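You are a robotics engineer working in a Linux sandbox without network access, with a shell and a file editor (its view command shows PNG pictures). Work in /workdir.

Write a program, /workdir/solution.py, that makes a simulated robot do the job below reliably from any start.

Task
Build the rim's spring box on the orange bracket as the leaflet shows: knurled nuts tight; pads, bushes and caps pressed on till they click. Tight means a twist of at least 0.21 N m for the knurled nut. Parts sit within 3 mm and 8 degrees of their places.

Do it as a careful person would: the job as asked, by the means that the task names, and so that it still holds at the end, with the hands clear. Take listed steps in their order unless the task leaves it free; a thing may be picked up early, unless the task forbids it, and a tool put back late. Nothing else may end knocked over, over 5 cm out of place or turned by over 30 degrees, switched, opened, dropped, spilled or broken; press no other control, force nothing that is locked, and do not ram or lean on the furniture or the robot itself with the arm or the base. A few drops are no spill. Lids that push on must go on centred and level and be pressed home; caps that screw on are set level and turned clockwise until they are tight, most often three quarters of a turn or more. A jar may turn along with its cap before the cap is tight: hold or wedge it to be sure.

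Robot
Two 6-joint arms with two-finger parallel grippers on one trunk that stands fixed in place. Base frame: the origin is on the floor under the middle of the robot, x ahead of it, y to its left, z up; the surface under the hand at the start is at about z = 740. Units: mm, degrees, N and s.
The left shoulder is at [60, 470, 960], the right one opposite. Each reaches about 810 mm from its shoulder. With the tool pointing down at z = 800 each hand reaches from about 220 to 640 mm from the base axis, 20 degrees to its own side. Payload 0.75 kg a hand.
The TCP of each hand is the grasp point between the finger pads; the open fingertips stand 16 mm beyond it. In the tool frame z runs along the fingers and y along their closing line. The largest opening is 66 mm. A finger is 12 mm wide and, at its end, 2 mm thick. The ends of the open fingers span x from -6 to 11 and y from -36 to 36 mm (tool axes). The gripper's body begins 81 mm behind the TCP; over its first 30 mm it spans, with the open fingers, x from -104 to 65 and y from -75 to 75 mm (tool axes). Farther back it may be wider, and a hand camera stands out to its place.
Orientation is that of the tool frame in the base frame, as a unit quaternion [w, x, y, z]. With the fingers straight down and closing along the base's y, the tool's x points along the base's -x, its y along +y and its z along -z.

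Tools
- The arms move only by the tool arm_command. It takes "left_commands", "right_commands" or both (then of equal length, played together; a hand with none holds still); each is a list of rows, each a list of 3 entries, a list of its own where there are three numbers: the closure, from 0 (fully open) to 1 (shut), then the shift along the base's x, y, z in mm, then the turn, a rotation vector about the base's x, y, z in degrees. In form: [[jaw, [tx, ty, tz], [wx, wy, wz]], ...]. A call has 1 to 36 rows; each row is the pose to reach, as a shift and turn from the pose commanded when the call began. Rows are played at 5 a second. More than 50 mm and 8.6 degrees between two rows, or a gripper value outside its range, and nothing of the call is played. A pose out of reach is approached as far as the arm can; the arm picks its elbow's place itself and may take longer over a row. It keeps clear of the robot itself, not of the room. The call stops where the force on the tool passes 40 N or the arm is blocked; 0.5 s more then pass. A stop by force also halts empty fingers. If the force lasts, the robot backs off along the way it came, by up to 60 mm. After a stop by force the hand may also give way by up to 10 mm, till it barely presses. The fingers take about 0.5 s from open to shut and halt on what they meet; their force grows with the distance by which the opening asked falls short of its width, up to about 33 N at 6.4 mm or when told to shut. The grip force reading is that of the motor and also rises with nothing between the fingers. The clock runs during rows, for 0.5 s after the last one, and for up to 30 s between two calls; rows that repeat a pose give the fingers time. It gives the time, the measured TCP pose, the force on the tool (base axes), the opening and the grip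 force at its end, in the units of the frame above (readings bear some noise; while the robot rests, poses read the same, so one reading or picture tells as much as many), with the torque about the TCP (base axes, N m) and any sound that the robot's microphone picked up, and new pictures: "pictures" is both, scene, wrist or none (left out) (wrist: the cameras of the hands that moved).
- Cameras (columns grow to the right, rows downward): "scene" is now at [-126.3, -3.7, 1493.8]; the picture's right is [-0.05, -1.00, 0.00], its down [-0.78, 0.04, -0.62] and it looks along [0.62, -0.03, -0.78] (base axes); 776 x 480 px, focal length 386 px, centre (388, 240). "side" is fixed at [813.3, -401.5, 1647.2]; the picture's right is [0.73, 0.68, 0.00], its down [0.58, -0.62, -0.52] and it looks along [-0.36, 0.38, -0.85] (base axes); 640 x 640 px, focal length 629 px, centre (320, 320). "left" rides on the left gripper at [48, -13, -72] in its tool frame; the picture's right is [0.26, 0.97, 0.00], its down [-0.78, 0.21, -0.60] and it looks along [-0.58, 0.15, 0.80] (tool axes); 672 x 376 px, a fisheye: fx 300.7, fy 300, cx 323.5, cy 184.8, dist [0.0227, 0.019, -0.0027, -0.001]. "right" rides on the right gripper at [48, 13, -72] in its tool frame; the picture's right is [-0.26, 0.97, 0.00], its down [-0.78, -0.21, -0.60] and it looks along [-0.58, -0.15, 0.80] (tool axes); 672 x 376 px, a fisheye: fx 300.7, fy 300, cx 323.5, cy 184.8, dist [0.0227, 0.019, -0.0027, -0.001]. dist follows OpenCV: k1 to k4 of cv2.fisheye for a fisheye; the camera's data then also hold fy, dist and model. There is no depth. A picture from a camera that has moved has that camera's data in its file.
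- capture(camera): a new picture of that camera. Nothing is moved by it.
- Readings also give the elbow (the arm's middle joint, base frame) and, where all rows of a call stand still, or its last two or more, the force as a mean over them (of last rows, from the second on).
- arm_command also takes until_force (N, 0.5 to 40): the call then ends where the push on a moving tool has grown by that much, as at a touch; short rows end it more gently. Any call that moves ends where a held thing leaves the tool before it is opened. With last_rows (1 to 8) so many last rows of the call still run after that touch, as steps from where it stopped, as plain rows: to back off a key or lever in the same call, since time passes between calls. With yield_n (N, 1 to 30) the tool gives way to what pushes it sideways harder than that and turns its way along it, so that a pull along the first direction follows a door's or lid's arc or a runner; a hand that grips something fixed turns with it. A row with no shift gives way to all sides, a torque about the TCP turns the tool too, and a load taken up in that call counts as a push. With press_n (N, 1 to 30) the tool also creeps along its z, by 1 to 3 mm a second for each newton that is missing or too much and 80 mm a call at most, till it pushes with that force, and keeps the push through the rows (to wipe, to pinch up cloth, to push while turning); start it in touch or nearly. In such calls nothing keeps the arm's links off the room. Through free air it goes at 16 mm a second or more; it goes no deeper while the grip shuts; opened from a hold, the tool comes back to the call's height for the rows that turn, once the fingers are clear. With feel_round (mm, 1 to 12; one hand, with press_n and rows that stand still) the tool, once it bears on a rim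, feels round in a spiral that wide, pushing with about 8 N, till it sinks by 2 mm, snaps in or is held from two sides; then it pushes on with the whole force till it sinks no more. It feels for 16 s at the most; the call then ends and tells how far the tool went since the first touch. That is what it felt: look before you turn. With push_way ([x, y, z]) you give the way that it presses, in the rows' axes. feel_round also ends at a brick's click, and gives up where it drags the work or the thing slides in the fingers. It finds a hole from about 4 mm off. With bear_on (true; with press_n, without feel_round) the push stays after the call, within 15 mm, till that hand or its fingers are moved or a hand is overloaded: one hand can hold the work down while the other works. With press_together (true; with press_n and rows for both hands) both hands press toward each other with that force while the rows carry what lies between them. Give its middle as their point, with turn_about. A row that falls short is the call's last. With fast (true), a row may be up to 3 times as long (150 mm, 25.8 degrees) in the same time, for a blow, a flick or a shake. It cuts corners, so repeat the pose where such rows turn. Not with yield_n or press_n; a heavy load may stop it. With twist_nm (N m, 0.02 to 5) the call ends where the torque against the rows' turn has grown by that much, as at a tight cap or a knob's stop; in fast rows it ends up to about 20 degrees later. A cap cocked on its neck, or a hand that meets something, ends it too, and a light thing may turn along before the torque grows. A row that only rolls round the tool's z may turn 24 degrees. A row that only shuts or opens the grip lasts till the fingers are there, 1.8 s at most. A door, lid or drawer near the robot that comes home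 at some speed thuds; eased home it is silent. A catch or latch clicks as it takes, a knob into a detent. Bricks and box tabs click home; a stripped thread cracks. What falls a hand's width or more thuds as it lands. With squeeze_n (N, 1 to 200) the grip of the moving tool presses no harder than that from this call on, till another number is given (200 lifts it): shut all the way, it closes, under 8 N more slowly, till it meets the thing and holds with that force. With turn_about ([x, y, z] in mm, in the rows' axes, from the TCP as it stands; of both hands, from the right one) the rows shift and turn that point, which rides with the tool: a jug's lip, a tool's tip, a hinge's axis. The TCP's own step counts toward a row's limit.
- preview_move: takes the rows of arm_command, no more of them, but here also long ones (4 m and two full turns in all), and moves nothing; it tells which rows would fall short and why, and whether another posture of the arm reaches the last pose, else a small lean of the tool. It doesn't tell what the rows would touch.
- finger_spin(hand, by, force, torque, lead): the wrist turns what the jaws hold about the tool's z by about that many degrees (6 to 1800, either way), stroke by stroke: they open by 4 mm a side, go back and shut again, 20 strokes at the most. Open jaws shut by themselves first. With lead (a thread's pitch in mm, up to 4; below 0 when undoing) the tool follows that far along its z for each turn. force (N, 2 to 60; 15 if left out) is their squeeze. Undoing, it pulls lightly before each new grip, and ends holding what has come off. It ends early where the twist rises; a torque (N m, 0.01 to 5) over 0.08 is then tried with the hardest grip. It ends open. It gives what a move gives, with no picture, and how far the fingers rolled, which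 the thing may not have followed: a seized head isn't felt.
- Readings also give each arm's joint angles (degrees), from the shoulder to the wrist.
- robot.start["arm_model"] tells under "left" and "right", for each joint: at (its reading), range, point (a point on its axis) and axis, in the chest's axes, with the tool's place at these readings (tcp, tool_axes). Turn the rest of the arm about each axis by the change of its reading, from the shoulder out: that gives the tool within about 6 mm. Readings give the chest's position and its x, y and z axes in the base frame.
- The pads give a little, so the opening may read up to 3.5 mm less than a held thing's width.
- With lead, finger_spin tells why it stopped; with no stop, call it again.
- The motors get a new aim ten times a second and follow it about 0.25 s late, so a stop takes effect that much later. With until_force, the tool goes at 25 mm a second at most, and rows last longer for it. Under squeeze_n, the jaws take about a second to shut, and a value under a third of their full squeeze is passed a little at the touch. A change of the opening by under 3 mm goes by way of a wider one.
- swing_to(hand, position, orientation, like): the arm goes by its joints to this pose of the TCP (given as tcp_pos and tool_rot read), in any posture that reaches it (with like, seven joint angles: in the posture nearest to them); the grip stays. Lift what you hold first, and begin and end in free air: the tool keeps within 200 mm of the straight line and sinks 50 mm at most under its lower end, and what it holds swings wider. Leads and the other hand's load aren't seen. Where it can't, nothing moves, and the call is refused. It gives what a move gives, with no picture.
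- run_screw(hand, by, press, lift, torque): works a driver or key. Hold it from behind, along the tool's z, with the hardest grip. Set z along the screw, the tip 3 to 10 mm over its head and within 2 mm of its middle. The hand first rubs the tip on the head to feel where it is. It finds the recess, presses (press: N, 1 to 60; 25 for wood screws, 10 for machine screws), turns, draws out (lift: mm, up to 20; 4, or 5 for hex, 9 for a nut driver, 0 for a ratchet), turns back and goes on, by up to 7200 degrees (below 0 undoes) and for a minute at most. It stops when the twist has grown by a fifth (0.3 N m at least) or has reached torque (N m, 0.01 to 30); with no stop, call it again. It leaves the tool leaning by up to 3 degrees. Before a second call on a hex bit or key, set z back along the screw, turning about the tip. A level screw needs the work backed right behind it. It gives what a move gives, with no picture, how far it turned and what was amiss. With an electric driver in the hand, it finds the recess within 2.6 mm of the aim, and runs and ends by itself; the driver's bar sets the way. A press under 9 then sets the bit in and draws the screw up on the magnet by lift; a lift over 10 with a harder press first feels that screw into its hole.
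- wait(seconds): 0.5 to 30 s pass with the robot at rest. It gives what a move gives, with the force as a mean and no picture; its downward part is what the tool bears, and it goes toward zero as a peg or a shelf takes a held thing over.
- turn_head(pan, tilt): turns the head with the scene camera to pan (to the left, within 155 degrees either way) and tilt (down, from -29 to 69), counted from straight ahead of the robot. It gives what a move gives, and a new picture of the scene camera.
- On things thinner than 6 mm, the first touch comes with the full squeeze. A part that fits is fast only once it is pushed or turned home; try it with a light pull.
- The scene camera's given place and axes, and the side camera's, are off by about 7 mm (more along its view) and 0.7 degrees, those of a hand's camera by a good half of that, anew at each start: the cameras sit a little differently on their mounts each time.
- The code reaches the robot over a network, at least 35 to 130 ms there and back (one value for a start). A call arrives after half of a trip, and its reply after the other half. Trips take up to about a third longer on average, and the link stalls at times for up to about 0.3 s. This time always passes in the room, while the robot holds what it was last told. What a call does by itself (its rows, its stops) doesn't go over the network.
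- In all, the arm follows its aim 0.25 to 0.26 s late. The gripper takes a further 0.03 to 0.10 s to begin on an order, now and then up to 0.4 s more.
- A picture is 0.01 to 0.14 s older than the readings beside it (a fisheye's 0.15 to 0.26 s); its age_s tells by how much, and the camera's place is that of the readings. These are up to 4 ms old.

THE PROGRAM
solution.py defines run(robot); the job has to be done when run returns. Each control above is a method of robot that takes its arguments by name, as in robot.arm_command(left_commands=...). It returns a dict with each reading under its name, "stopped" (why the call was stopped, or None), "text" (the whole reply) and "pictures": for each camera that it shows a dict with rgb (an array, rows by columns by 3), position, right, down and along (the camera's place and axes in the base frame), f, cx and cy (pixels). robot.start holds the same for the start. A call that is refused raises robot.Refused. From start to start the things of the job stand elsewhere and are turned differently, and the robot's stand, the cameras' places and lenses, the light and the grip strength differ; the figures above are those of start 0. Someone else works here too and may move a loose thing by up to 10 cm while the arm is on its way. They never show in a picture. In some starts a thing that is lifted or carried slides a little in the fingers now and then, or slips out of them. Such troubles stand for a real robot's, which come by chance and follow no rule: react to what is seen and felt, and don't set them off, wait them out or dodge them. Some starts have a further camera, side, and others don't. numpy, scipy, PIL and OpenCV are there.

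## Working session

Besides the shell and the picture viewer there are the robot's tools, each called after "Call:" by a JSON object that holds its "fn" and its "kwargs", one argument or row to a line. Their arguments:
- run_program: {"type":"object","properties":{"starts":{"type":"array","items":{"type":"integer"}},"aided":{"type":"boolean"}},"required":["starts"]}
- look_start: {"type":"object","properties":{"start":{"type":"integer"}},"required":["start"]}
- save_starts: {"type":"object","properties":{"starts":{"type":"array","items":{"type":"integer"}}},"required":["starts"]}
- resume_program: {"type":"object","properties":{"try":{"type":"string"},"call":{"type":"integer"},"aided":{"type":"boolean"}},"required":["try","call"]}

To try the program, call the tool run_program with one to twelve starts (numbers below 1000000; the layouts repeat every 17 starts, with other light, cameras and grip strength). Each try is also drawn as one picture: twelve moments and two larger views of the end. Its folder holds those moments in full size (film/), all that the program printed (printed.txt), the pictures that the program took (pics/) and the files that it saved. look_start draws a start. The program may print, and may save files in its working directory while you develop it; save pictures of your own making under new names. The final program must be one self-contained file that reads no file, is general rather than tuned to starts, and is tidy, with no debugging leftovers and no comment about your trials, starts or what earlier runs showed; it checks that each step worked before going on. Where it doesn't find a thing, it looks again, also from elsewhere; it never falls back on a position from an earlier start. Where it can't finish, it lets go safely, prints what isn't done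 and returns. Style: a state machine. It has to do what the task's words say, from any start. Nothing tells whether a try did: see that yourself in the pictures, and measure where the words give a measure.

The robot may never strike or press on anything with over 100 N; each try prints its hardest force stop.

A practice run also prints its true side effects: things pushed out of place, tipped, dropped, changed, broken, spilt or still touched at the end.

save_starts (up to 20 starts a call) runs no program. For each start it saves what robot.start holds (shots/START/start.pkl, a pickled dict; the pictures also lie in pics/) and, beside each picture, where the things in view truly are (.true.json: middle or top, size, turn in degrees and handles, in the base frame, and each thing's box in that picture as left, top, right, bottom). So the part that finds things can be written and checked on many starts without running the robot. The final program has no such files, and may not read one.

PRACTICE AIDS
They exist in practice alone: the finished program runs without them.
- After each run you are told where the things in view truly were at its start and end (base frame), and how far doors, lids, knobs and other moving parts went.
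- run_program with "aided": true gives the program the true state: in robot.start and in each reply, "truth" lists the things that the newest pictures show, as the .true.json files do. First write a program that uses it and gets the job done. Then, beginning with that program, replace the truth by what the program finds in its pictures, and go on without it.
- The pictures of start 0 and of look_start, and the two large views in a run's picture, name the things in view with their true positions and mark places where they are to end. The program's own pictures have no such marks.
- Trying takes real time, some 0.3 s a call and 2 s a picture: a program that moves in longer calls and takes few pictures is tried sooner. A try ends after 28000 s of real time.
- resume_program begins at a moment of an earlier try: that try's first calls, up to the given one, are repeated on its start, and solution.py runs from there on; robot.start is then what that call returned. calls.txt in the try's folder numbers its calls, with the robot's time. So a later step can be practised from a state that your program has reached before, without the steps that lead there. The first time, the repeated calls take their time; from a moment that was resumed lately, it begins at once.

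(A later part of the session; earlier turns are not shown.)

```bash
cd /workdir && cat src/g_job.py
```

```text
from f_plans import *  #dev

# ----------------------------------------------------------------------------
# Skills
# ----------------------------------------------------------------------------

HEAD_ANGLES = [(0.0, 48.0), (-12.0, 56.0), (12.0, 42.0)]
# By how many degrees the bracket turns in the fingers, for each mm of the way and each mm of the pull's lever.
SLEW = 0.003
# Parts that may tip in the fingers when they bear on a stud's end, and then seem to have entered.
TIPPING = ('rocker', 'washer')


class Missing(Trouble):
    """A part is not where it was thought to be."""


def squared(pose):
    """A part's pose in the tool's frame, once the fingers have turned it square to their faces."""
    nearest = pose[:3, np.argmax(np.abs(pose[1, :3]))]
    if abs(pose[1, 2]) < 0.7 and abs(nearest[1]) < 0.999:
        return pose
    turn = Rotation.align_vectors([[0, np.sign(nearest[1]), 0]], [nearest])[0].as_matrix()
    return frame(TIP - turn @ TIP, turn) @ pose


class Job:
    """What the two hands can do with the kit."""

    def __init__(self, robot):
        self.link = Link(robot)
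        self.hands = {side: Hand(self.link, side) for side in SHOULDERS}
        self.world = World(self.link)
        self.doubts = []

    def other(self, hand):
        return self.hands['left' if hand.side == 'right' else 'right']

    # Looking

    def survey(self):
        """Find all sites anew with the head, from other angles if need be; gives the picture."""
        for hand in self.hands.values():
            hand.park()
            hand.bearings.clear()
        for pan, tilt in HEAD_ANGLES:
            picture = self.world.head_picture(pan, tilt)
            missing = self.world.survey(picture)
            if not missing:
                return picture
        raise Trouble(f'the {missing[0]} is not to be seen')

    def look(self, hand, site, doubt=3.0):
        picture = hand.photograph()
        seen = self.world.sight(hand, site, picture, doubt)
        if seen is None:
            raise Trouble(f'the {site} is not where it was')
        return picture, seen

    def viewpoint(self, hand, site, point, distance, turn=0.0):
        """A pose, clear of everything, from which the hand sees a point of a site between its open fingers."""
        bearing, things = self.world.bearing(hand, site), self.world.around(site)
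        target, body = carry(bearing.place, point), gripper_points(hand.side, FULL_OPENING)
        heading_out = rot(z=outward(hand.side, target))
        for more in (0, 20, 40, 70, 110):
            spot = (-5 if distance > 100 else -25, 0, distance + more)
            views = [tool_at(target, heading_out @ rot(y=-lean) @ pointing(turn), spot) for lean in range(0, 46, 5)]
            view = next((view for view in views if stretch(hand.side, view) < EASY_STRETCH), views[-1])
            if clearance(things, carry(bearing.local(view), body)) > 18:
                break
        return view

    def get_bearing(self, hand, site, point):
        """Have a first look at a site from well above, if this hand has not seen it yet."""
        bearing = self.world.bearing(hand, site)
        if not bearing.known and site != 'table':
            hand.travel(self.viewpoint(hand, site, point, 115))
            self.look(hand, site, 30)
        return bearing

    def rehearse(self, hand, tool):
        """Look at the bracket with the open hand from a pose in which a load will hide much of it."""
        hand.opening = FULL_OPENING
        bearing = self.get_bearing(hand, 'bracket', HINGE)
        hand.travel(bearing.read(tool))
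        self.look(hand, 'bracket', 8)

    def come_over(self, hand, seat):
        """Bring an open hand to where it sees a seat on the bracket."""
        hand.opening = FULL_OPENING
        self.other(hand).park()
        hand.travel(self.viewpoint(hand, 'bracket', seat[:3, 3], 85))

    def inspect(self, hand, part, seat, span, expected=True):
        """How far along its axis, within a span, a part sits from its seat; None if it is not there."""
        picture, seen = self.look(hand, 'bracket', 8)
        hiders = hand.in_view() + placed(self.world.solids('bracket', part), seen)
        stretches = np.linspace(*span, 2 + int(np.ptp(span) / 18) * (part.kind.height > 100))
        half = (stretches[1] - stretches[0]) / 2
        fits = [find_part(picture, part.kind.face, frame(), seen @ seat @ frame((start + half) * UP), hiders,
                          (1.5, 1.5, half, 0, 0, 0), (0.7, 0.7, half, 1, 1, 1)) for start in stretches[:-1]]
        found, fit = max(fits, key=lambda pair: pair[1].share)
        log('INSPECT', part.name, untwist(inv(seen @ seat) @ found), round(fit.share, 2), round(fit.cover, 2), truth(part.name))  #dev
        if part.name == 'spring' and fit.share < 0.5:
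            return CUP_RIM if fit.cover > 0.75 else None
        off = (inv(seen @ seat) @ found)[2, 3]
        plain = min(fit.share, fit.cover) > (0.6 if part.name == 'washer' else 0.4) and (expected or fit.share > 0.6)
        return off if plain and off > min(span[0] + 1, -5) else None

    def look_for(self, hand, part, point, distance, turn=0.0):
        """Look round a point of the table for a part; gives finds as (score, site, pose), best first."""
        world = self.world
        hand.opening = FULL_OPENING
        hand.travel(self.viewpoint(hand, 'table', point, distance, turn))
        picture = hand.photograph()
        away = {site: clearance(world.solids(site)[:1], carry(world.seen_from(site, 'table'), [point]))
                for site in world.places if site != 'table' and world.solids(site)}
        if min(away.values()) < 130:
            world.sight(hand, min(away, key=away.get), picture, 8)
        views = {site: world.expect(hand, site) for site in (*away, 'table')}
        scene = hand.in_view() + world.scene(views, part)
        finds = []
        for _, site, foot in world.leads(picture, views, scene, part.kind, 7 if distance > 100 else 60):
            if distance > 100 or length(carry(world.seen_from('table', site), foot) - point) < 25 + part.kind.height / 2:
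                score, pose = identify(picture.tuned(part.kind.paint, site), part.kind, views[site] @ frame(foot), scene)
                finds.append((score, site, inv(views[site]) @ pose))
        finds.sort(key=lambda find: -find[0])
        log('LOOK FOR', part.name, np.array(point), distance, [(round(s, 2), site, world.on_table(site, p, part).round().tolist(), p[:3, 2].round(1).tolist()) for s, site, p in finds], truth(part.name), keep('hunt', picture, [(part.kind.solids, views[site] @ p, scene) for _, site, p in finds], views=views, scene=scene, name=part.name, places=world.places.copy(), floors={s: world.floors(s) for s in views if s != 'table'}))  #dev
        return finds

    def confirm(self, part, site, pose):
        """Look closely at a find; gives whether it is the part, and notes where.

        The hand looks along a part that lies, and from another side after each failure to take it.
        """
        for _ in range(2):
            point = self.world.on_table(site, pose, part)
            hand, turn = self.nearer_hand(point), (0, 60, -60)[len(part.shunned) % 3]
            axis = self.world.seen_from('table', site)[:3, :3] @ pose[:3, 2]
            if abs(axis[2]) < 0.5:
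                turn = wrap(turn + 2 * (np.degrees(np.arctan2(axis[1], axis[0])) - outward(hand.side, point))) / 2
            finds = self.look_for(hand, part, point, 60 + 0.25 * part.kind.height, turn)
            if not finds or finds[0][0] < 0.55:
                return False
            _, site, pose = finds[0]
            if abs(pose[2, 2]) > 0.5:
                break
        part.site, part.pose, part.strayed = site, pose, True
        return True

    def nearer_hand(self, point):
        """The hand on a point's side of the table, with the other one out of its way."""
        hand = self.hands['left' if point[1] > 0 else 'right']
        self.other(hand).park()
        return hand

    def still_there(self, part):
        """Whether a part lies just where it is thought to."""
        point = self.world.on_table(part.site, part.pose, part)
        hand = self.nearer_hand(point)
        hand.opening = FULL_OPENING
        hand.travel(self.viewpoint(hand, 'table', point, 60 + 0.25 * part.kind.height))
        try:
            return self.locate(hand, part, part.kind.tumbling_holds()[0], True) > 0.6
        except Trouble:
            return False

    def hunt(self, part, last):
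        """Look for a stray part: where the head sees something like it, round its last place, then all over."""
        world, picture = self.world, self.survey()
        views = {site: inv(picture.told) @ place for site, place in world.places.items()}
        scene = world.scene(views) + [placed([HAND_BULK], inv(picture.told) @ hand.pose)[0] for hand in self.hands.values()]
        leads = [(score, carry(world.seen_from('table', site), foot))
                 for score, site, foot in world.leads(picture, views, scene, part.kind, 4)]
        leads.sort(key=lambda lead: length(lead[1] - last) / 800 - lead[0])
        log('HUNT', part.name, last, [(round(float(s), 2), p.round().tolist()) for s, p in leads], keep('head', picture, [], views=views, scene=world.scene(views), name=part.name, places=world.places.copy(), floors={s: world.floors(s) for s in views if s != 'table'}))  #dev
        points = [point for _, point in leads[:1]] + [last] + [point for _, point in leads[1:]]
        points += [np.array([x, y, 0.0]) for y in (-220, -1, 220) for x in (330, 560)]
        for k, point in enumerate(points):
            if all(length(point - earlier) > 40 for earlier in points[:k]):
                finds = self.look_for(self.nearer_hand(point), part, point, 125)
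                if any(self.confirm(part, site, pose) for score, site, pose in finds[:2] if score > 0.4):
                    return True
        return False

    # Moving the bracket

    def bracket_places(self):
        """Where the bracket stands by what each hand has seen of it since the survey."""
        bearings = [hand.bearings.get('bracket') for hand in self.hands.values()]
        return [self.world.places['bracket'] @ inv(bearing.first) @ bearing.place
                for bearing in bearings if bearing and bearing.known]

    def drag(self, goal):
        """Take the bracket by a lug, beside its hole and the hinge, and slide it to a spot (x, y, heading)."""
        world, place = self.world, self.world.places['bracket']
        x, z, opening = (-35.5, 31, 20) if world.part('rocker').fitted else (-39.5, 23, 36)
        forward, leftward = goal[:2] - place[:2, 3]
        lugs = sorted((('left', 52), ('right', -52)),
                      key=lambda lug: abs(heading(place) + SLEW * (x * leftward - lug[1] * forward)))
        grips = [(self.hands[side], tool_at((x, y, z), pointing(0, lean))) for lean in range(0, 50, 3) for side, y in lugs]
        hand, grip = next((pair for pair in grips if stretch(pair[0].side, place @ pair[1]) < EASY_STRETCH), grips[-1])
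        log('drag', hand.side, rotvec(grip[:3, :3] @ pointing(0).T))  #dev
        bearing = world.bearing(hand, 'bracket')
        hand.opening = 36
        hand.travel(bearing.read(shifted(grip, (-20, 0, 85))))
        self.look(hand, 'bracket', 30)
        hand.move(bearing.read(shifted(grip, (0, 0, 38))))
        self.look(hand, 'bracket')
        hand.opening = opening
        hand.move(bearing.read(grip), pace=6)
        hand.settle(bearing.read(grip), 2.0, 2.0)
        hand.jaws(0, squeeze_n=200)
        log('gap', hand.gap)  #dev
        self.look(hand, 'bracket')
        hand.offset = bearing.place[:3, 3] - place[:3, 3]
        body = gripper_points(hand.side, opening)
        path = [p for p in slide_path(world, goal) if clearance(ROOM[1:], carry(p @ grip, body)) > 14]
        held, sag = inv(bearing.place) @ hand.pose, hand.sag
        for want in path + path[-1:]:
            want = shifted(want, hand.offset)
            now = hand.pose @ inv(held)
            level = frame(now[:3, 3] * [1, 1, 0] + bearing.place[2, 3] * UP, rot(z=heading(now)))
            hand.move(want @ inv(bearing.place) @ level @ held, pace=8, learn=0.5)
            now = hand.pose @ inv(held)
            bearing.place = frame(now[:3, 3], rot(z=heading(now)))
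            self.look(hand, 'bracket', 8)
            log('lag', want[:2, 3], offset_of(want, bearing.place), 'sag', hand.sag - sag)  #dev
        hand.sag = sag
        hand.relax()
        hand.jaws(opening)
        hand.rise(30)

    # Taking a part

    def locate(self, hand, part, hold, first):
        """Look at a part from the hand that is about to take it, and correct its place; gives how well it fits."""
        picture, seen = self.look(hand, part.site, 8 if first else 3)
        if part.site == part.name:
            return 1.0
        picture = picture.tuned(part.kind.paint, part.site)
        pivot = inv(part.pose) @ frame(carry(part.pose @ hold, TIP))
        hiders = hand.in_view() + placed(self.world.solids(part.site, part), seen)
        turn = 2.0 if abs(part.pose[2, 2]) < 0.5 else 0.0
        doubt, slack, reach = (6, 6, 0, 0, 0, 0), (4, 4, 0.3, turn / 2, turn / 2, turn), 0
        if part.strayed:
            slack = (20, 20, 2 if part.site == 'table' else 0.5, turn / 4, turn / 4, 4 * turn)
            if first:
                doubt, reach = (6, 6, 0, 0, 0, 3 * turn), 24 if part.site == 'table' else 6
        fits = []
        for move in sorted(grid(reach, reach, 0, 0, 0, 0, steps=(12,) * 6), key=lambda move: length(move[:3, 3])):
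            fits.append(find_part(picture, part.kind.solids, pivot, seen @ move @ part.pose, hiders, doubt, slack))
            if fits[-1][1].share > 0.8:
                break
        found, fit = max(fits, key=lambda pair: pair[1].share * min(pair[1].cover + 0.4, 1))
        if part.strayed and fit.share < 0.6:
            # It may lean on something; the fingers will set it straight.
            middle = frame(part.kind.height / 2 * UP)
            leaning, refit = find_part(picture, part.kind.solids, middle, found, hiders, (0, 0, 0, 18, 18, 0), (3, 3, 3, 15, 15, 0))
            if refit.share > max(fit.share + 0.15, 0.6):
                found, fit = shifted(found, (leaning @ middle - found @ middle)[:3, 3]), refit
        if fit.share < 0.45 or fit.cover < 0.2:
            raise Missing(f'the {part.name} is not where it was')
        part.pose = inv(seen) @ found
        return fit.share

    def pick(self, hand, part, hold):
        """Take a part in a hold, and measure how it sits in the fingers."""
        world, site, width = self.world, part.site, part.kind.width
        hand.opening = width + (14 if part.strayed else 22)
        bearing = self.get_bearing(hand, site, carry(part.pose @ hold, TIP))
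        part.shunned += [part.pose @ hold] * part.strayed
        hand.travel(bearing.read(part.pose @ hold @ frame(-42 * UP)))
        self.locate(hand, part, hold, True)
        hand.move(bearing.read(part.pose @ hold @ frame(-24 * UP)), pace=6)
        self.locate(hand, part, hold, False)
        by_touch = part.strayed and part.name == 'washer'
        goal = bearing.read(shifted(part.pose @ hold, 4 * by_touch * UP))
        hand.move(goal, pace=6, learn=0.7)
        hand.settle(goal, 1.2, 1.4)
        if by_touch:
            hand.dip(8, TIP)
        hand.jaws(0, rows=5, squeeze_n=30)
        log('gap', hand.gap, hand.reading('gripper_force'))  #dev
        if not max(width - 4, 2) < hand.gap < width + (3 if part.kind.is_round else 10):
            raise Missing(f'the {part.name} was missed')
        lying, part.site, part.strayed, hand.load = part.pose, hand.side, False, part
        part.shunned, part.origin = [], (site, lying)

        def take_over():
            off = carry(inv(bearing.local(hand.pose)) @ lying @ hold, TIP) - TIP
            part.pose = frame(off * [1, 0, 1]) @ squared(inv(hold))
            log('  off', off)  #dev

        take_over()
        if site != part.name:
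            picture = hand.photograph()
            if part.name != 'pin' and world.sight(hand, site, picture) is not None:
                take_over()
            self.weigh_up(hand, picture, 0.5, taken=True)

    def tow(self, hand):
        """Slide the held rocker toward the shoulder, which cannot lift it at a long reach."""
        bearing, sag = hand.bearings['rocker'], hand.sag
        offset = bearing.place @ inv(self.world.places['rocker'])
        for place in tow_path(self.world):
            bearing.place = offset @ place
            tools = [bearing.read(hold) for hold, _ in FIN_HOLDS]
            want = next((T for T in tools if stretch(hand.side, T) < EASY_STRETCH), tools[-1])
            hand.move(want, pace=8, learn=0.3)
            hand.sag = np.clip(hand.sag, sag - 0.8, sag + 0.8)
            log('tow', place[:2, 3], offset_of(want, hand.pose), hand.sag - sag, hand.reading('force'))  #dev
        hand.load.pose = inv(FIN_HOLDS[0][0])
        for _ in range(2):
            hand.move(shifted(want, 40 * UP), pace=8)
        self.weigh_up(hand, hand.photograph(), 4.0)

    def weigh_up(self, hand, picture, slip, taken=False):
        """Measure how the part sits in the fingers, in which it may have slid by slip; gives whether it was found."""
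        part = hand.load
        if not hand.holding:
            raise Trouble(f'the {part.name} has left the fingers')
        pivot = inv(part.pose) @ frame(TIP - [0, 0, 4])
        if part.name == 'pin' and not taken:
            return self.follow_nose(hand, picture, pivot, slip)
        long = part.name in ('rocker', 'pin')
        swing = 2 * slip if part.name == 'rocker' else 0
        slack = (1 + slip, 0.2 + swing / 5, slip, 0.3 + swing, slip * (0.6 if part.name == 'pin' else 1), 0.3 + 0.5 * long)
        search = (3 + slip, 0, 1.5 + slip, swing, 2 * slip * long, 0)
        down = unit(hand.pose[2, :3] * [-1, 0, -1])
        slides = range(6, 31 if part.name in ('spring', 'rocker') else 7, 6)
        trials = [(0, (0,) * 6), (0, search)] + [(slid, search) for slid in slides if slip >= 2]
        trials += [(0, (3, 0, 3, 12, 15, 0))] * (swing >= 2)
        best, pose = 0.35, part.pose
        if part.name == 'washer' and slip >= 1:
            found, fit = find_part(picture, part.kind.solids, pivot, hand.mount @ part.pose, hand.fingers_in_view(),
                                   (3, 0, 1.5, 0, 0, 0), (2, 0.2, 1, 0.3, 8, 0.3))
            if fit.share > 0.75 and length(offset_of(found, hand.mount @ part.pose)[3:]) > 9:
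                part.pose = inv(hand.mount) @ found
                log('  TIPPED', rotvec(part.pose[:3, :3] @ pose[:3, :3].T))  #dev
                return True
        for slid, doubt in trials:
            guess = hand.mount @ shifted(part.pose, slid * down)
            found, fit = find_part(picture, part.kind.solids, pivot, guess, hand.fingers_in_view(), doubt, slack)
            if fit.share > best + 0.1 * bool(slid):
                best, pose = fit.share + 0.08, inv(hand.mount) @ found
            if best > 0.8:
                break
        log('  in hand', part.name, untwist(pose @ inv(part.pose)), round(best - 0.08, 2))  #dev
        part.pose = pose
        return best > 0.6

    def follow_nose(self, hand, picture, pivot, slip):
        """The pin tips in the fingers sooner than it slides along, so its nose tells how it sits."""
        pin, fits = hand.load, []
        for tip in sorted(np.arange(-12, 13, 1.5), key=abs)[:17 if slip >= 1 else 1]:
            guess = hand.mount @ pin.pose @ pivot @ frame(R=rot(y=tip)) @ inv(pivot)
            found, fit = find_part(picture, [PIN_NOSE], pivot, guess, hand.fingers_in_view() + placed([PIN_REST], guess),
                                   (0,) * 6, (0, 0.1, 0, 0, min(slip, 1.5), 0.3))
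            fits.append((fit.share * min(fit.cover + 0.4, 1) - 0.005 * abs(tip), inv(hand.mount) @ found))
        score, pose = max(fits, key=lambda fit: fit[0])
        log('  nose', rotvec(pose[:3, :3] @ pin.pose[:3, :3].T), round(score, 2), [round(f[0], 2) for f in fits[:9]])  #dev
        pin.pose = pose if score > 0.7 else pin.pose
        return score > 0.7

    # Bringing a part to its seat

    def tool_for(self, hand, seat, rise=0.0):
        """The tool's reading that has the held part so far along its axis from a seat."""
        return self.world.bearing(hand, 'bracket').read(seat @ frame(rise * UP) @ inv(hand.load.pose))

    def off_seat(self, hand, seat):
        """Where the held part is in its seat's frame, by the readings."""
        return inv(seat) @ self.world.bearing(hand, 'bracket').local(hand.pose) @ hand.load.pose

    def axis(self, hand, seat):
        return self.world.bearing(hand, 'bracket').place[:3, :3] @ seat[:3, 2]

    def view(self, hand, doubt=3.0, slip=0.3):
        """Measure anew where the held part is over the bracket; gives False if it may have tipped in the fingers."""
        if hand.load.name == 'rocker':
            found = self.weigh_up(hand, hand.photograph(), slip)
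            return self.watch(hand, doubt) or found
        return self.weigh_up(hand, self.look(hand, 'bracket', doubt)[0], slip) or hand.load.name not in TIPPING

    def watch(self, hand, doubt):
        """Correct a hand's bearing by where the other hand sees its load, which hides the bracket from it."""
        watcher, bearing, part = self.other(hand), self.world.bearing(hand, 'bracket'), hand.load
        picture, seen = self.look(watcher, 'bracket', 8)
        tool = seen @ bearing.local(hand.pose)
        hiders = watcher.in_view() + placed(fingers(hand.gap), tool) + placed(self.world.solids('bracket'), seen)
        reach = min(doubt, 15)
        found, fit = find_part(picture, part.kind.solids, frame(FIN), tool @ part.pose, hiders,
                               (reach, reach, reach / 3, 0, 0, 0), (reach, reach, 2, 0.7, 0.7, 2))
        log('WATCH', untwist(inv(tool @ part.pose) @ found), round(fit.share, 2), 'sees', untwist(inv(seen) @ found), truth('rocker'), truth('bracket'), [(x['name'], x.get('yaw'), x.get('tilt')) for x in (TRUTH[0] or []) if x['name'].endswith(('rocker', 'bracket'))])  #dev
        if fit.share > 0.6:
            bearing.learn(hand.pose, inv(seen) @ found @ inv(part.pose))
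        return fit.share > 0.6

    def carry_to(self, hand, seat, rise):
        """Bring the held part near the start of its way to the seat; gives the seat, turned to suit the hand."""
        world, part = self.world, hand.load
        seat, cost = best_approach(world, hand, 'bracket', part, seat, inv(part.pose), rise)
        log('place', rotvec((seat @ inv(part.pose))[:3, :3] @ pointing(0).T), round(cost, 0))  #dev
        known = world.bearing(hand, 'bracket').known
        hand.travel(shifted(self.tool_for(hand, seat, rise + 12 * np.sign(rise)), (15 if known else 30) * UP))
        self.view(hand, 8 if known else 30, 2.0)
        return seat

    def line_up(self, hand, seat, rise, nose):
        """Set the held part's nose just before the entry, on the line along which it will be fed; gives the miss."""
        for gap, within in ((10, 2.0), (7, 0.6), (7, 0.7), (7, 0.9)):
            point = carry(hand.load.pose, nose * UP)
            way = hand.arc(point) if seat[2, 2] > 0.9 else self.axis(hand, seat) * np.sign(rise)
            hand.settle(shifted(self.tool_for(hand, seat, rise), gap * way), within, 0.45 * gap, point, way)
            self.view(hand)
            point = carry(hand.load.pose, nose * UP)
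            miss = carry(hand.pose, point) - carry(self.tool_for(hand, seat, rise), point)
            log('line up', round(length(np.cross(miss, way)), 1), round(miss @ way, 1), rotvec(self.off_seat(hand, seat)[:3, :3]))  #dev
            if length(np.cross(miss, way)) < 0.8 and (seat[2, 2] > 0.9 or miss @ way < 9.5):
                break
        return length(np.cross(miss, way))

    def feed(self, hand, seat, rise, learn=0.0):
        """Move the held part along its axis to so far from the seat; gives where it got to."""
        hand.move(self.tool_for(hand, seat, rise), pace=5, learn=learn)
        off = self.off_seat(hand, seat)
        log('feed', round(rise, 1), off[:3, 3], rotvec(off[:3, :3]), hand.reading('force'))  #dev
        return off[2, 3]

    def push(self, hand, seat, rise, amount):
        force = hand.push(-np.sign(rise) * self.axis(hand, seat), amount, hand.load.pose[:3, 3])
        off = self.off_seat(hand, seat)  #dev
        log('push', amount, round(force, 1), off[:3, 3], rotvec(off[:3, :3]), hand.reading('force'))  #dev
        return force

    def in_line(self, hand, seat, nose, within=4.0):
        """Whether the held part's nose is on its seat's axis, and the part points along that."""
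        off = self.off_seat(hand, seat)
        return length(carry(off, nose * UP)[:2]) < within and off[2, 2] > np.cos(np.radians(15))

    def depth(self, hand, seat, rise):
        """How far the held part is past the entry of its seat."""
        return (rise - self.off_seat(hand, seat)[2, 3]) * np.sign(rise)

    def engage(self, hand, seat, rise, nose, bite, patience):
        """Get the held part past the entry of its seat by bite mm; after patience misses the hand feels for it."""
        out = np.sign(rise)

        def entered():
            return self.link.clicked or (self.depth(hand, seat, rise) > bite and self.in_line(hand, seat, nose))

        def held_up():
            return self.in_line(hand, seat, nose) and not entered()

        for misses in range(5):
            if self.line_up(hand, seat, rise, nose) > 2.5:
                continue
            if seat[2, 2] > 0.9:
                hand.dip(self.off_seat(hand, seat)[2, 3] - rise + bite + 1.5, hand.load.pose[:3, 3])
                log('dip', self.off_seat(hand, seat)[:3, 3], hand.reading('force'))  #dev
            else:
                self.feed(hand, seat, rise - (bite + 2) * out)
            if held_up():
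                self.push(hand, seat, rise, 5)
            upright = hand.load.name not in TIPPING or self.view(hand, 4, 1.0)
            log('MISSED at', self.off_seat(hand, seat)[:3, 3], upright) if not (upright and entered()) else 0  #dev
            if upright and held_up() and misses >= patience:
                hand.feel_round(-out * self.axis(hand, seat), 6)
                log('felt', self.off_seat(hand, seat)[:3, 3])  #dev
                upright = self.view(hand, 8, 1.0)
            if upright and entered():
                return
            hand.relax()
            self.withdraw(hand, seat, rise)
            if seat[2, 2] < 0.9:
                hand.rise(15)
            self.view(hand, 8, 2.0)
        raise Trouble(f'the {hand.load.name} does not go on')

    def slide(self, hand, seat, end):
        """Lead the engaged part on to so far from the seat; gives False if it sticks on the way."""
        at = self.off_seat(hand, seat)[2, 3]
        way = np.sign(end - at)
        stops = np.linspace(at, end, int(abs(end - at) / 22) + 2)[1:]
        return all((stop - self.feed(hand, seat, stop)) * way <= 7 for stop in stops)

    def withdraw(self, hand, seat, rise):
        """Lead the held part straight back out of its seat, if it is in there."""
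        off, out = self.off_seat(hand, seat)[:3, 3], np.sign(rise)
        if length(off[:2]) < 25 and (off[2] - rise) * out < 5:
            hand.move(shifted(hand.pose, (rise + 14 * out - off[2]) * self.axis(hand, seat)), pace=5, learn=0)

    # Letting go

    def let_go(self, hand, pose, site='bracket', room=9):
        """Open the fingers while they still bear on the part a little, since a pull would draw it off again."""
        part = hand.load
        hand.relax(0.5)
        hand.jaws(part.kind.width + room, squeeze_n=200)
        part.site, part.pose, hand.load = site, pose, None
        hand.relax()

    def lay_down(self, hand, berths, hold=None):
        """Put the held part on the table, in the handiest of some poses there."""
        part = hand.load
        hold = inv(part.pose) if hold is None else hold
        berth, _ = min((best_approach(self.world, hand, 'table', part, berth, hold) for berth in berths),
                       key=lambda option: option[1])
        self.set_down(hand, 'table', berth, hold, 5)
        part.strayed = True

    def set_down(self, hand, site, pose, hold, within):
        """Lower the held part to a pose at a site, within so many mm, and let go of it."""
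        tool = self.world.bearing(hand, site).read(pose @ hold)
        hand.travel(shifted(tool, 30 * UP))
        way = hand.arc(TIP)
        hand.settle(shifted(tool, 12 * way), within, 3, TIP, way)
        hand.dip(hand.pose[2, 3] - tool[2, 3] + within, TIP)
        log('laid', offset_of(hand.pose, tool), hand.reading('force'))  #dev
        self.let_go(hand, pose, site)
        hand.move(hand.pose @ frame(-40 * UP), pace=8)

    def come_clear(self, hand):
        """Open an empty hand a little and lift it off whatever it is at."""
        if not hand.parked:
            hand.jaws(min(hand.gap + 14, FULL_OPENING), squeeze_n=200)
            hand.rise()
```

```bash
cd /workdir && cat src/h_steps.py
```

```text
from g_job import *  #dev

# ----------------------------------------------------------------------------
# The leaflet's steps
# ----------------------------------------------------------------------------

# Where the bracket is worked on (x, y, heading): within the left hand's upright reach, then within both hands'.
LEFT_SPOT = (300.0, 43.0, 0.0)
WORK_SPOT = (312.0, -13.0, 0.0)
# The least x, by the right hand's readings, at which it can work at the hinge.
NEAREST_HINGE = 255.0
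PIN_SEAT = frame((HINGE[0], -66.0, 31.3), TO_LEFT)
# The least twist to be read at a tight nut, with room for the wrist's own friction, and the twist that is aimed at.
TIGHT_NM, AMPLE_NM = 0.25, 0.33


class Step:
    """A part that is let down over a stud.

    seat is its place on the bracket, and leeway by how much it may seem to stand off it. The hand
    aims at entry, which may be some mm short of the seat. rise is how far along its axis the part
    stands from entry as it enters, with the point nose mm from its origin, and bite how much farther
    it has surely entered. The hand lines it up anew patience times before it feels for the entry.
    Where the part hides the bracket, the open hand first has a look from the rehearsal pose. After
    so many tries in one hold, the part is laid down and taken anew.
    """

    spot, short, nose, bite, patience, rehearsal, leeway, tries = WORK_SPOT, 0.0, 0.0, 2.5, 0, None, 3.0, 2

    def __init__(self, name, side, seat, rise=None):
        self.name, self.side, self.seat, self.entry = name, side, seat, seat @ frame(self.short * UP)
        self.rise = STUD_TOP - self.entry[2, 3] if rise is None else rise
        self.span = (-3, self.rise + self.short)

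    def is_cramped(self, job):
        """Whether the bracket stands so near the robot that its body will be in an arm's way."""
        return False

    def prepare(self, job, hand, part):
        """What has to be done before the part is taken."""
        job.other(hand).park()
        if self.rehearsal is not None:
            job.rehearse(hand, self.rehearsal)

    def lift(self, job, hand):
        hand.move(shifted(hand.pose, 30 * UP), pace=6)

    def steady(self, job):
        """What the other hand has to do while the part is fitted."""

    def prove_entry(self, job, hand, seat, depth=6.0):
        """Look whether the part is so far in, since the arm's give or a sliding bracket can feign that."""
        job.view(hand, 8)
        log('PROOF', round(job.depth(hand, seat, self.rise), 1), carry(job.off_seat(hand, seat), self.nose * UP)[:2], truth(self.name))  #dev
        if job.depth(hand, seat, self.rise) < depth or not job.in_line(hand, seat, self.nose, 7):
            raise Trouble(f'the {self.name} sticks')

    def lead_on(self, job, hand, seat, end):
        """Slide the part on to so far from its seat; where it sticks, it must at least have entered."""
        if not job.slide(hand, seat, end) and job.depth(hand, seat, self.rise) < 20:
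            self.prove_entry(job, hand, seat)

    def fix(self, job, hand, seat):
        """Bring the part, which has entered, to its seat, and let go of it."""
        self.lead_on(job, hand, seat, -2)
        job.let_go(hand, seat)

    def put_aside(self, job, hand, part):
        """Lay the held part down, to be taken anew."""
        job.lay_down(hand, berths(job.world, part))

    def secure(self, job, hand, part):
        """What is left to do once the part has been let go."""

    def is_home(self, job, off):
        """Whether a part that is seen so far off its seat is home."""
        return off * np.sign(self.rise) <= self.leeway

    def needs_taking(self, job, off):
        """Whether a part that stands so far off its seat has to be taken in the fingers again."""
        return off > self.leeway


class RockerStep(Step):
    """The rocker hides the studs from the hand that holds it, so the other hand watches from the side."""

    bite, rehearsal = 5.5, frame((0, 0, STUD_TOP + 10)) @ FIN_HOLDS[0][0]
    lookout = frame((18, -185, 209), pointing(90, 35))

    def __init__(self):
        super().__init__('rocker', 'left', frame(ROCKER_SEAT * UP))

    def post_watcher(self, job):
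        job.hands['left'].park()
        job.rehearse(job.hands['right'], self.lookout)

    def is_cramped(self, job):
        self.post_watcher(job)
        return (job.hands['right'].bearings['bracket'].place @ PIN_SEAT)[0, 3] < NEAREST_HINGE

    def prepare(self, job, hand, part):
        self.post_watcher(job)
        job.rehearse(hand, self.rehearsal)

    def lift(self, job, hand):
        job.tow(hand)


class SnapStep(Step):
    """A part that is pressed on till it clicks."""

    def __init__(self, name, side, seat, rise, spot=WORK_SPOT):
        super().__init__(name, side, seat, rise)
        self.spot = spot

    def press(self, job, hand, seat):
        """Press a little harder; gives the force."""
        return job.push(hand, seat, self.rise, 5)

    def fix(self, job, hand, seat):
        if not job.link.clicked:
            job.slide(hand, seat, -2)
        for _ in range(10):
            if job.link.clicked or self.press(job, hand, seat) > 30:
                break
        if not job.link.clicked:
            raise Trouble(f'the {self.name} does not click')
        job.let_go(hand, seat)

    def is_home(self, job, off):
        return job.link.clicked and super().is_home(job, off)

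    def needs_taking(self, job, off):
        return not job.link.clicked


class LooseStep(Step):
    """A part that is let go just short of its seat, and is got home without being taken again."""

    def fix(self, job, hand, seat):
        self.lead_on(job, hand, seat, 0)
        job.let_go(hand, self.seat)

    def needs_taking(self, job, off):
        return False

    def over_stud(self, job, hand, height, roll, point=TIP):
        """The upright tool's pose with a point of it on the stud's axis, rolled from facing outward."""
        bearing = job.world.bearing(hand, 'bracket')
        roll += outward(hand.side, carry(bearing.place, self.seat[:3, 3])) - heading(bearing.place)
        return bearing.read(tool_at((*self.seat[:2, 3], height), pointing(roll), point))


class StackStep(LooseStep):
    """A part of the spring's stack, which is shaken down by pinching if it stands high."""

    short, pinches = 5.0, 0

    def pinch(self, job, hand):
        """Pinch the spring crosswise, with the keeper if that is on, so that each drops into the part below."""
        self.pinches += 1
        hand.opening = 42
        for roll in ((-90, 0) if self.pinches % 2 else (45, -45)):
            tool = self.over_stud(job, hand, 65, roll)
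            hand.move(shifted(tool, 14 * UP), tool, pace=6)
            hand.settle(tool, 1.2, 1.5)
            hand.jaws(0, rows=5, squeeze_n=30)
            log('pinch gap', hand.gap, job.world.bearing(hand, 'bracket').local(hand.pose)[:3, 3])  #dev
            hand.jaws(42, squeeze_n=200)
        hand.rise(8)

    def secure(self, job, hand, part):
        if part.pose[2, 3] > self.seat[2, 3] + self.leeway:
            self.pinch(job, hand)


class SpringStep(StackStep):
    short = 0.0

    def fix(self, job, hand, seat):
        """The spring has much play on its stud, so it is lined up once more over the rim of its cup."""
        for _ in range(2):
            self.lead_on(job, hand, seat, CUP_RIM + 10)
            job.line_up(hand, seat, CUP_RIM, 0.0)
            hand.dip(job.off_seat(hand, seat)[2, 3] - 1, hand.load.pose[:3, 3])
            log('NEST dip', job.off_seat(hand, seat)[:3, 3], hand.reading('force'))  #dev
            if job.off_seat(hand, seat)[2, 3] < CUP_RIM - 2:
                break
        job.let_go(hand, self.seat, room=12)


class KeeperStep(StackStep):
    short, leeway = 4.0, 2.4

    def secure(self, job, hand, part):
        self.pinch(job, hand)


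class WasherStep(StackStep):
    bite, patience = 3.5, 2


class NutStep(LooseStep):
    short, leeway = 9.0, 5.0

    def grip(self, job, hand):
        """Roll the open hand back and shut it on the nut."""
        job.look(hand, 'bracket', 8)
        hand.roll(-155)
        bearing, point = job.world.bearing(hand, 'bracket'), TIP_ON_AXIS + (1.6, 0, 0)
        level = pointing(heading(bearing.local(hand.pose)) + 180)
        hand.settle(bearing.read(tool_at(self.seat[:3, 3] + 4.5 * UP, level, point)), 1.1, 2.5, point)
        hand.jaws(0, rows=5, squeeze_n=200)
        log('nut gap', hand.gap, carry(bearing.local(hand.pose), point))  #dev
        if hand.gap < 22:
            raise Missing('the nut is not on its stud')

    def stroke(self, job, hand, starting):
        """Turn the nut by one stroke, pressing it on if it has yet to take; gives whether it has stopped."""
        self.grip(job, hand)
        for _ in range(3 * starting):
            if hand.push(-UP, 4) > 5:
                break
        stopped = hand.roll(115, 10, twist_nm=0.17)
        if starting and not stopped:
            hand.relax()
        return bool(stopped)

    def tighten(self, hand):
        """Turn on by small steps till the twist is ample or the fingers slip; gives the highest twist."""
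        torques, peak = [0.0], 0.0
        while len(torques) < 11 and peak < AMPLE_NM and torques[-1] > peak - 0.06:
            hand.roll(hand.command[5] + (4.0 if torques[-1] < 0.15 else 2.0))
            torques.append(-hand.pose[:3, 2] @ hand.reading('torque'))
            peak = max(peak, np.mean(torques[-2:]), torques[-1] - 0.03)
        log('TORQUE', np.round(torques, 2).tolist(), round(peak, 3), truth('nut'))  #dev
        return peak

    def secure(self, job, hand, part):
        """Run the nut down its thread and tighten it."""
        hand.rise()
        hand.opening = 44
        hand.true_up()
        hand.travel(self.over_stud(job, hand, STUD_TOP + 12, 0, TIP_ON_AXIS))
        slips = 0
        for count in range(18):
            twist = self.tighten(hand) if self.stroke(job, hand, count < 2) else 0.0
            hand.jaws(44)
            slips += twist > 0.15
            if twist >= TIGHT_NM:
                return
            if slips == 4:
                return job.doubts.append(f'the fingers slip on a nut at {twist:.2f} N m')
        raise Trouble('the nut does not come to its seat')


class PinPusher:
    """The right hand, as it pushes the pin's head against its lug with its fingertips."""

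    opening = 7.0

    def __init__(self, job):
        self.job, self.hand, self.pin = job, job.hands['right'], job.world.part('pin')
        self.bearing = job.world.bearing(self.hand, 'bracket')

    def behind(self, off):
        """The tool's pose with the fingertips so far along the pin's axis from the seated head."""
        return tool_at(carry(PIN_SEAT, (0, 1.5, off)), pointing(90, 25), TIP_CORNER)

    def tips(self):
        """Where the fingertips are, from the middle of the seated head."""
        return carry(inv(PIN_SEAT) @ self.bearing.local(self.hand.pose), TIP_CORNER)

    def glance(self):
        """Follow the bracket, in as far as it shows past the shut fingers."""
        if self.tips()[2] > -60:
            self.job.world.sight(self.hand, 'bracket', self.hand.photograph(), 8)

    def come_behind(self):
        off = (inv(PIN_SEAT) @ self.pin.pose)[2, 3]
        self.job.rehearse(self.hand, shifted(self.behind(off - 15), 18 * UP))
        seen = self.job.inspect(self.hand, self.pin, PIN_SEAT, (-90, 3))
        off = min(off, seen or 0)
        start = self.bearing.read(self.behind((min(off, -76) if off < -20 else off) - 12))
        self.hand.move(shifted(start, 20 * UP))
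        self.hand.jaws(self.opening)
        self.hand.move(start, pace=5, learn=0.7)
        self.hand.settle(start, 1.5, 2.0, TIP_CORNER)

    def push_home(self):
        """Push till the head stops, and stay there."""
        for _ in range(3):
            if self.hand.gap > self.opening + 3 or length(self.tips()) > 20:
                self.come_behind()
            self.glance()
            while self.tips()[2] < -1.2 and length(self.tips()[:2]) < 9:
                before = self.tips()[2]
                self.hand.move(self.bearing.read(self.behind(min(before + 18, 1.0))), pace=4, learn=0)
                self.glance()
                log('push pin', self.tips(), self.hand.reading('force'), truth('pin'))  #dev
                if self.tips()[2] - before < min(-0.4 * before, 6):
                    break
            if abs(self.tips()[2]) < 3 and length(self.tips()[:2]) < 10:
                self.pin.pose = PIN_SEAT
                return
            self.pin.pose = PIN_SEAT @ frame(min(self.tips()[2], 0) * UP)
            self.leave()
        raise Trouble('the pin does not go home')

    def leave(self):
        self.hand.relax()
        self.hand.move(self.hand.pose @ frame((6, 0, -22)), pace=6)
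        self.hand.jaws(FULL_OPENING)


class PinStep(LooseStep):
    """The pin goes in by its shank as far as the fingers can follow, and is pushed the rest of the way."""

    nose, patience, rehearsal, leeway, tries = 135.5, 2, tool_at((-50, -135, 45), pointing(90, 10)), 3.5, 3

    def __init__(self):
        super().__init__('pin', 'right', PIN_SEAT, -52)
        self.entry, self.span = frame((HINGE[0], -137.5, HINGE[2]), TO_LEFT), (-90, 3)

    def fix(self, job, hand, seat):
        job.feed(hand, seat, self.rise + 13)
        self.prove_entry(job, hand, seat)
        job.slide(hand, seat, 0)
        for depth in (15, 25, 35, 43):
            self.prove_entry(job, hand, seat, depth)
            off = job.off_seat(hand, seat)[2, 3]
            if off >= -9:
                break
            job.feed(hand, seat, min(off + 18, 0), learn=0.6)
        job.let_go(hand, seat @ frame(off * UP))
        hand.rise(25)

    def put_aside(self, job, hand, part):
        """The pin goes back into its cradles."""
        site, pose = part.origin
        if site != 'rack' or not job.world.bearing(hand, site).known:
            return super().put_aside(job, hand, part)
        job.set_down(hand, site, pose, inv(part.pose), 1.5)

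    def secure(self, job, hand, part):
        pusher = PinPusher(job)
        pusher.push_home()
        pusher.leave()


class PinCapStep(SnapStep):
    """The right hand passes the cap over by way of the table, and backs the pin while the left one presses."""

    bite, patience, rehearsal, leeway = 4.0, 3, tool_at((-50, 90, 45), pointing(-90, 28)), 4.0

    def __init__(self):
        super().__init__('pin cap', 'left', frame((HINGE[0], 59.0, 31.0), TO_LEFT), 9)
        self.entry = shifted(self.seat, 0.9 * UP)

    def prepare(self, job, hand, part):
        world, right = job.world, job.other(hand)
        if part.site == 'rack' and not part.strayed:
            hand.park()
            job.get_bearing(right, 'rack', part.pose[:3, 3])
            hold, part.pose, _ = choose_hold(world, right, part, CAP_END_HOLDS)
            job.pick(right, part, hold)
            right.rise(20)
            job.lay_down(right, [world.seen_from('table', 'bracket') @ frame((135, -10, 9), rot(z=30) @ TO_LEFT)])
        self.steady(job)
        job.rehearse(hand, self.rehearsal)

    def steady(self, job):
        PinPusher(job).push_home()

    def press(self, job, hand, seat):
        job.other(hand).push(job.axis(hand, seat), 4, TIP_CORNER)
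        return super().press(job, hand, seat)

    def secure(self, job, hand, part):
        job.other(hand).relax()
        hand.rise(25)
        self.steady(job)
        PinPusher(job).leave()


def leaflet():
    def on(places, height):
        return [frame((x, y, height)) for x, y in places]

    return ([SnapStep('bush', 'left', seat, 4, LEFT_SPOT) for seat in on(CORNER_HOLES, 0)]
            + [SnapStep('pad', 'left', seat, 8, LEFT_SPOT) for seat in on(PEGS, 4)]
            + [RockerStep(), PinStep(), PinCapStep()]
            + [Step('cup', 'left', seat) for seat in on(STUDS, 24.5)]
            + [SpringStep('spring', 'right', seat) for seat in on(STUDS, 28.5)]
            + [KeeperStep('keeper', 'right', seat) for seat in on(STUDS, 68.5)]
            + [WasherStep('washer', 'right', seat) for seat in on(STUDS, 81.5)]
            + [NutStep('nut', 'right', seat) for seat in on(STUDS, 83.5)]
            + [SnapStep('thread cap', 'right', seat, 10.7) for seat in on(STUDS, 97.3)])
```

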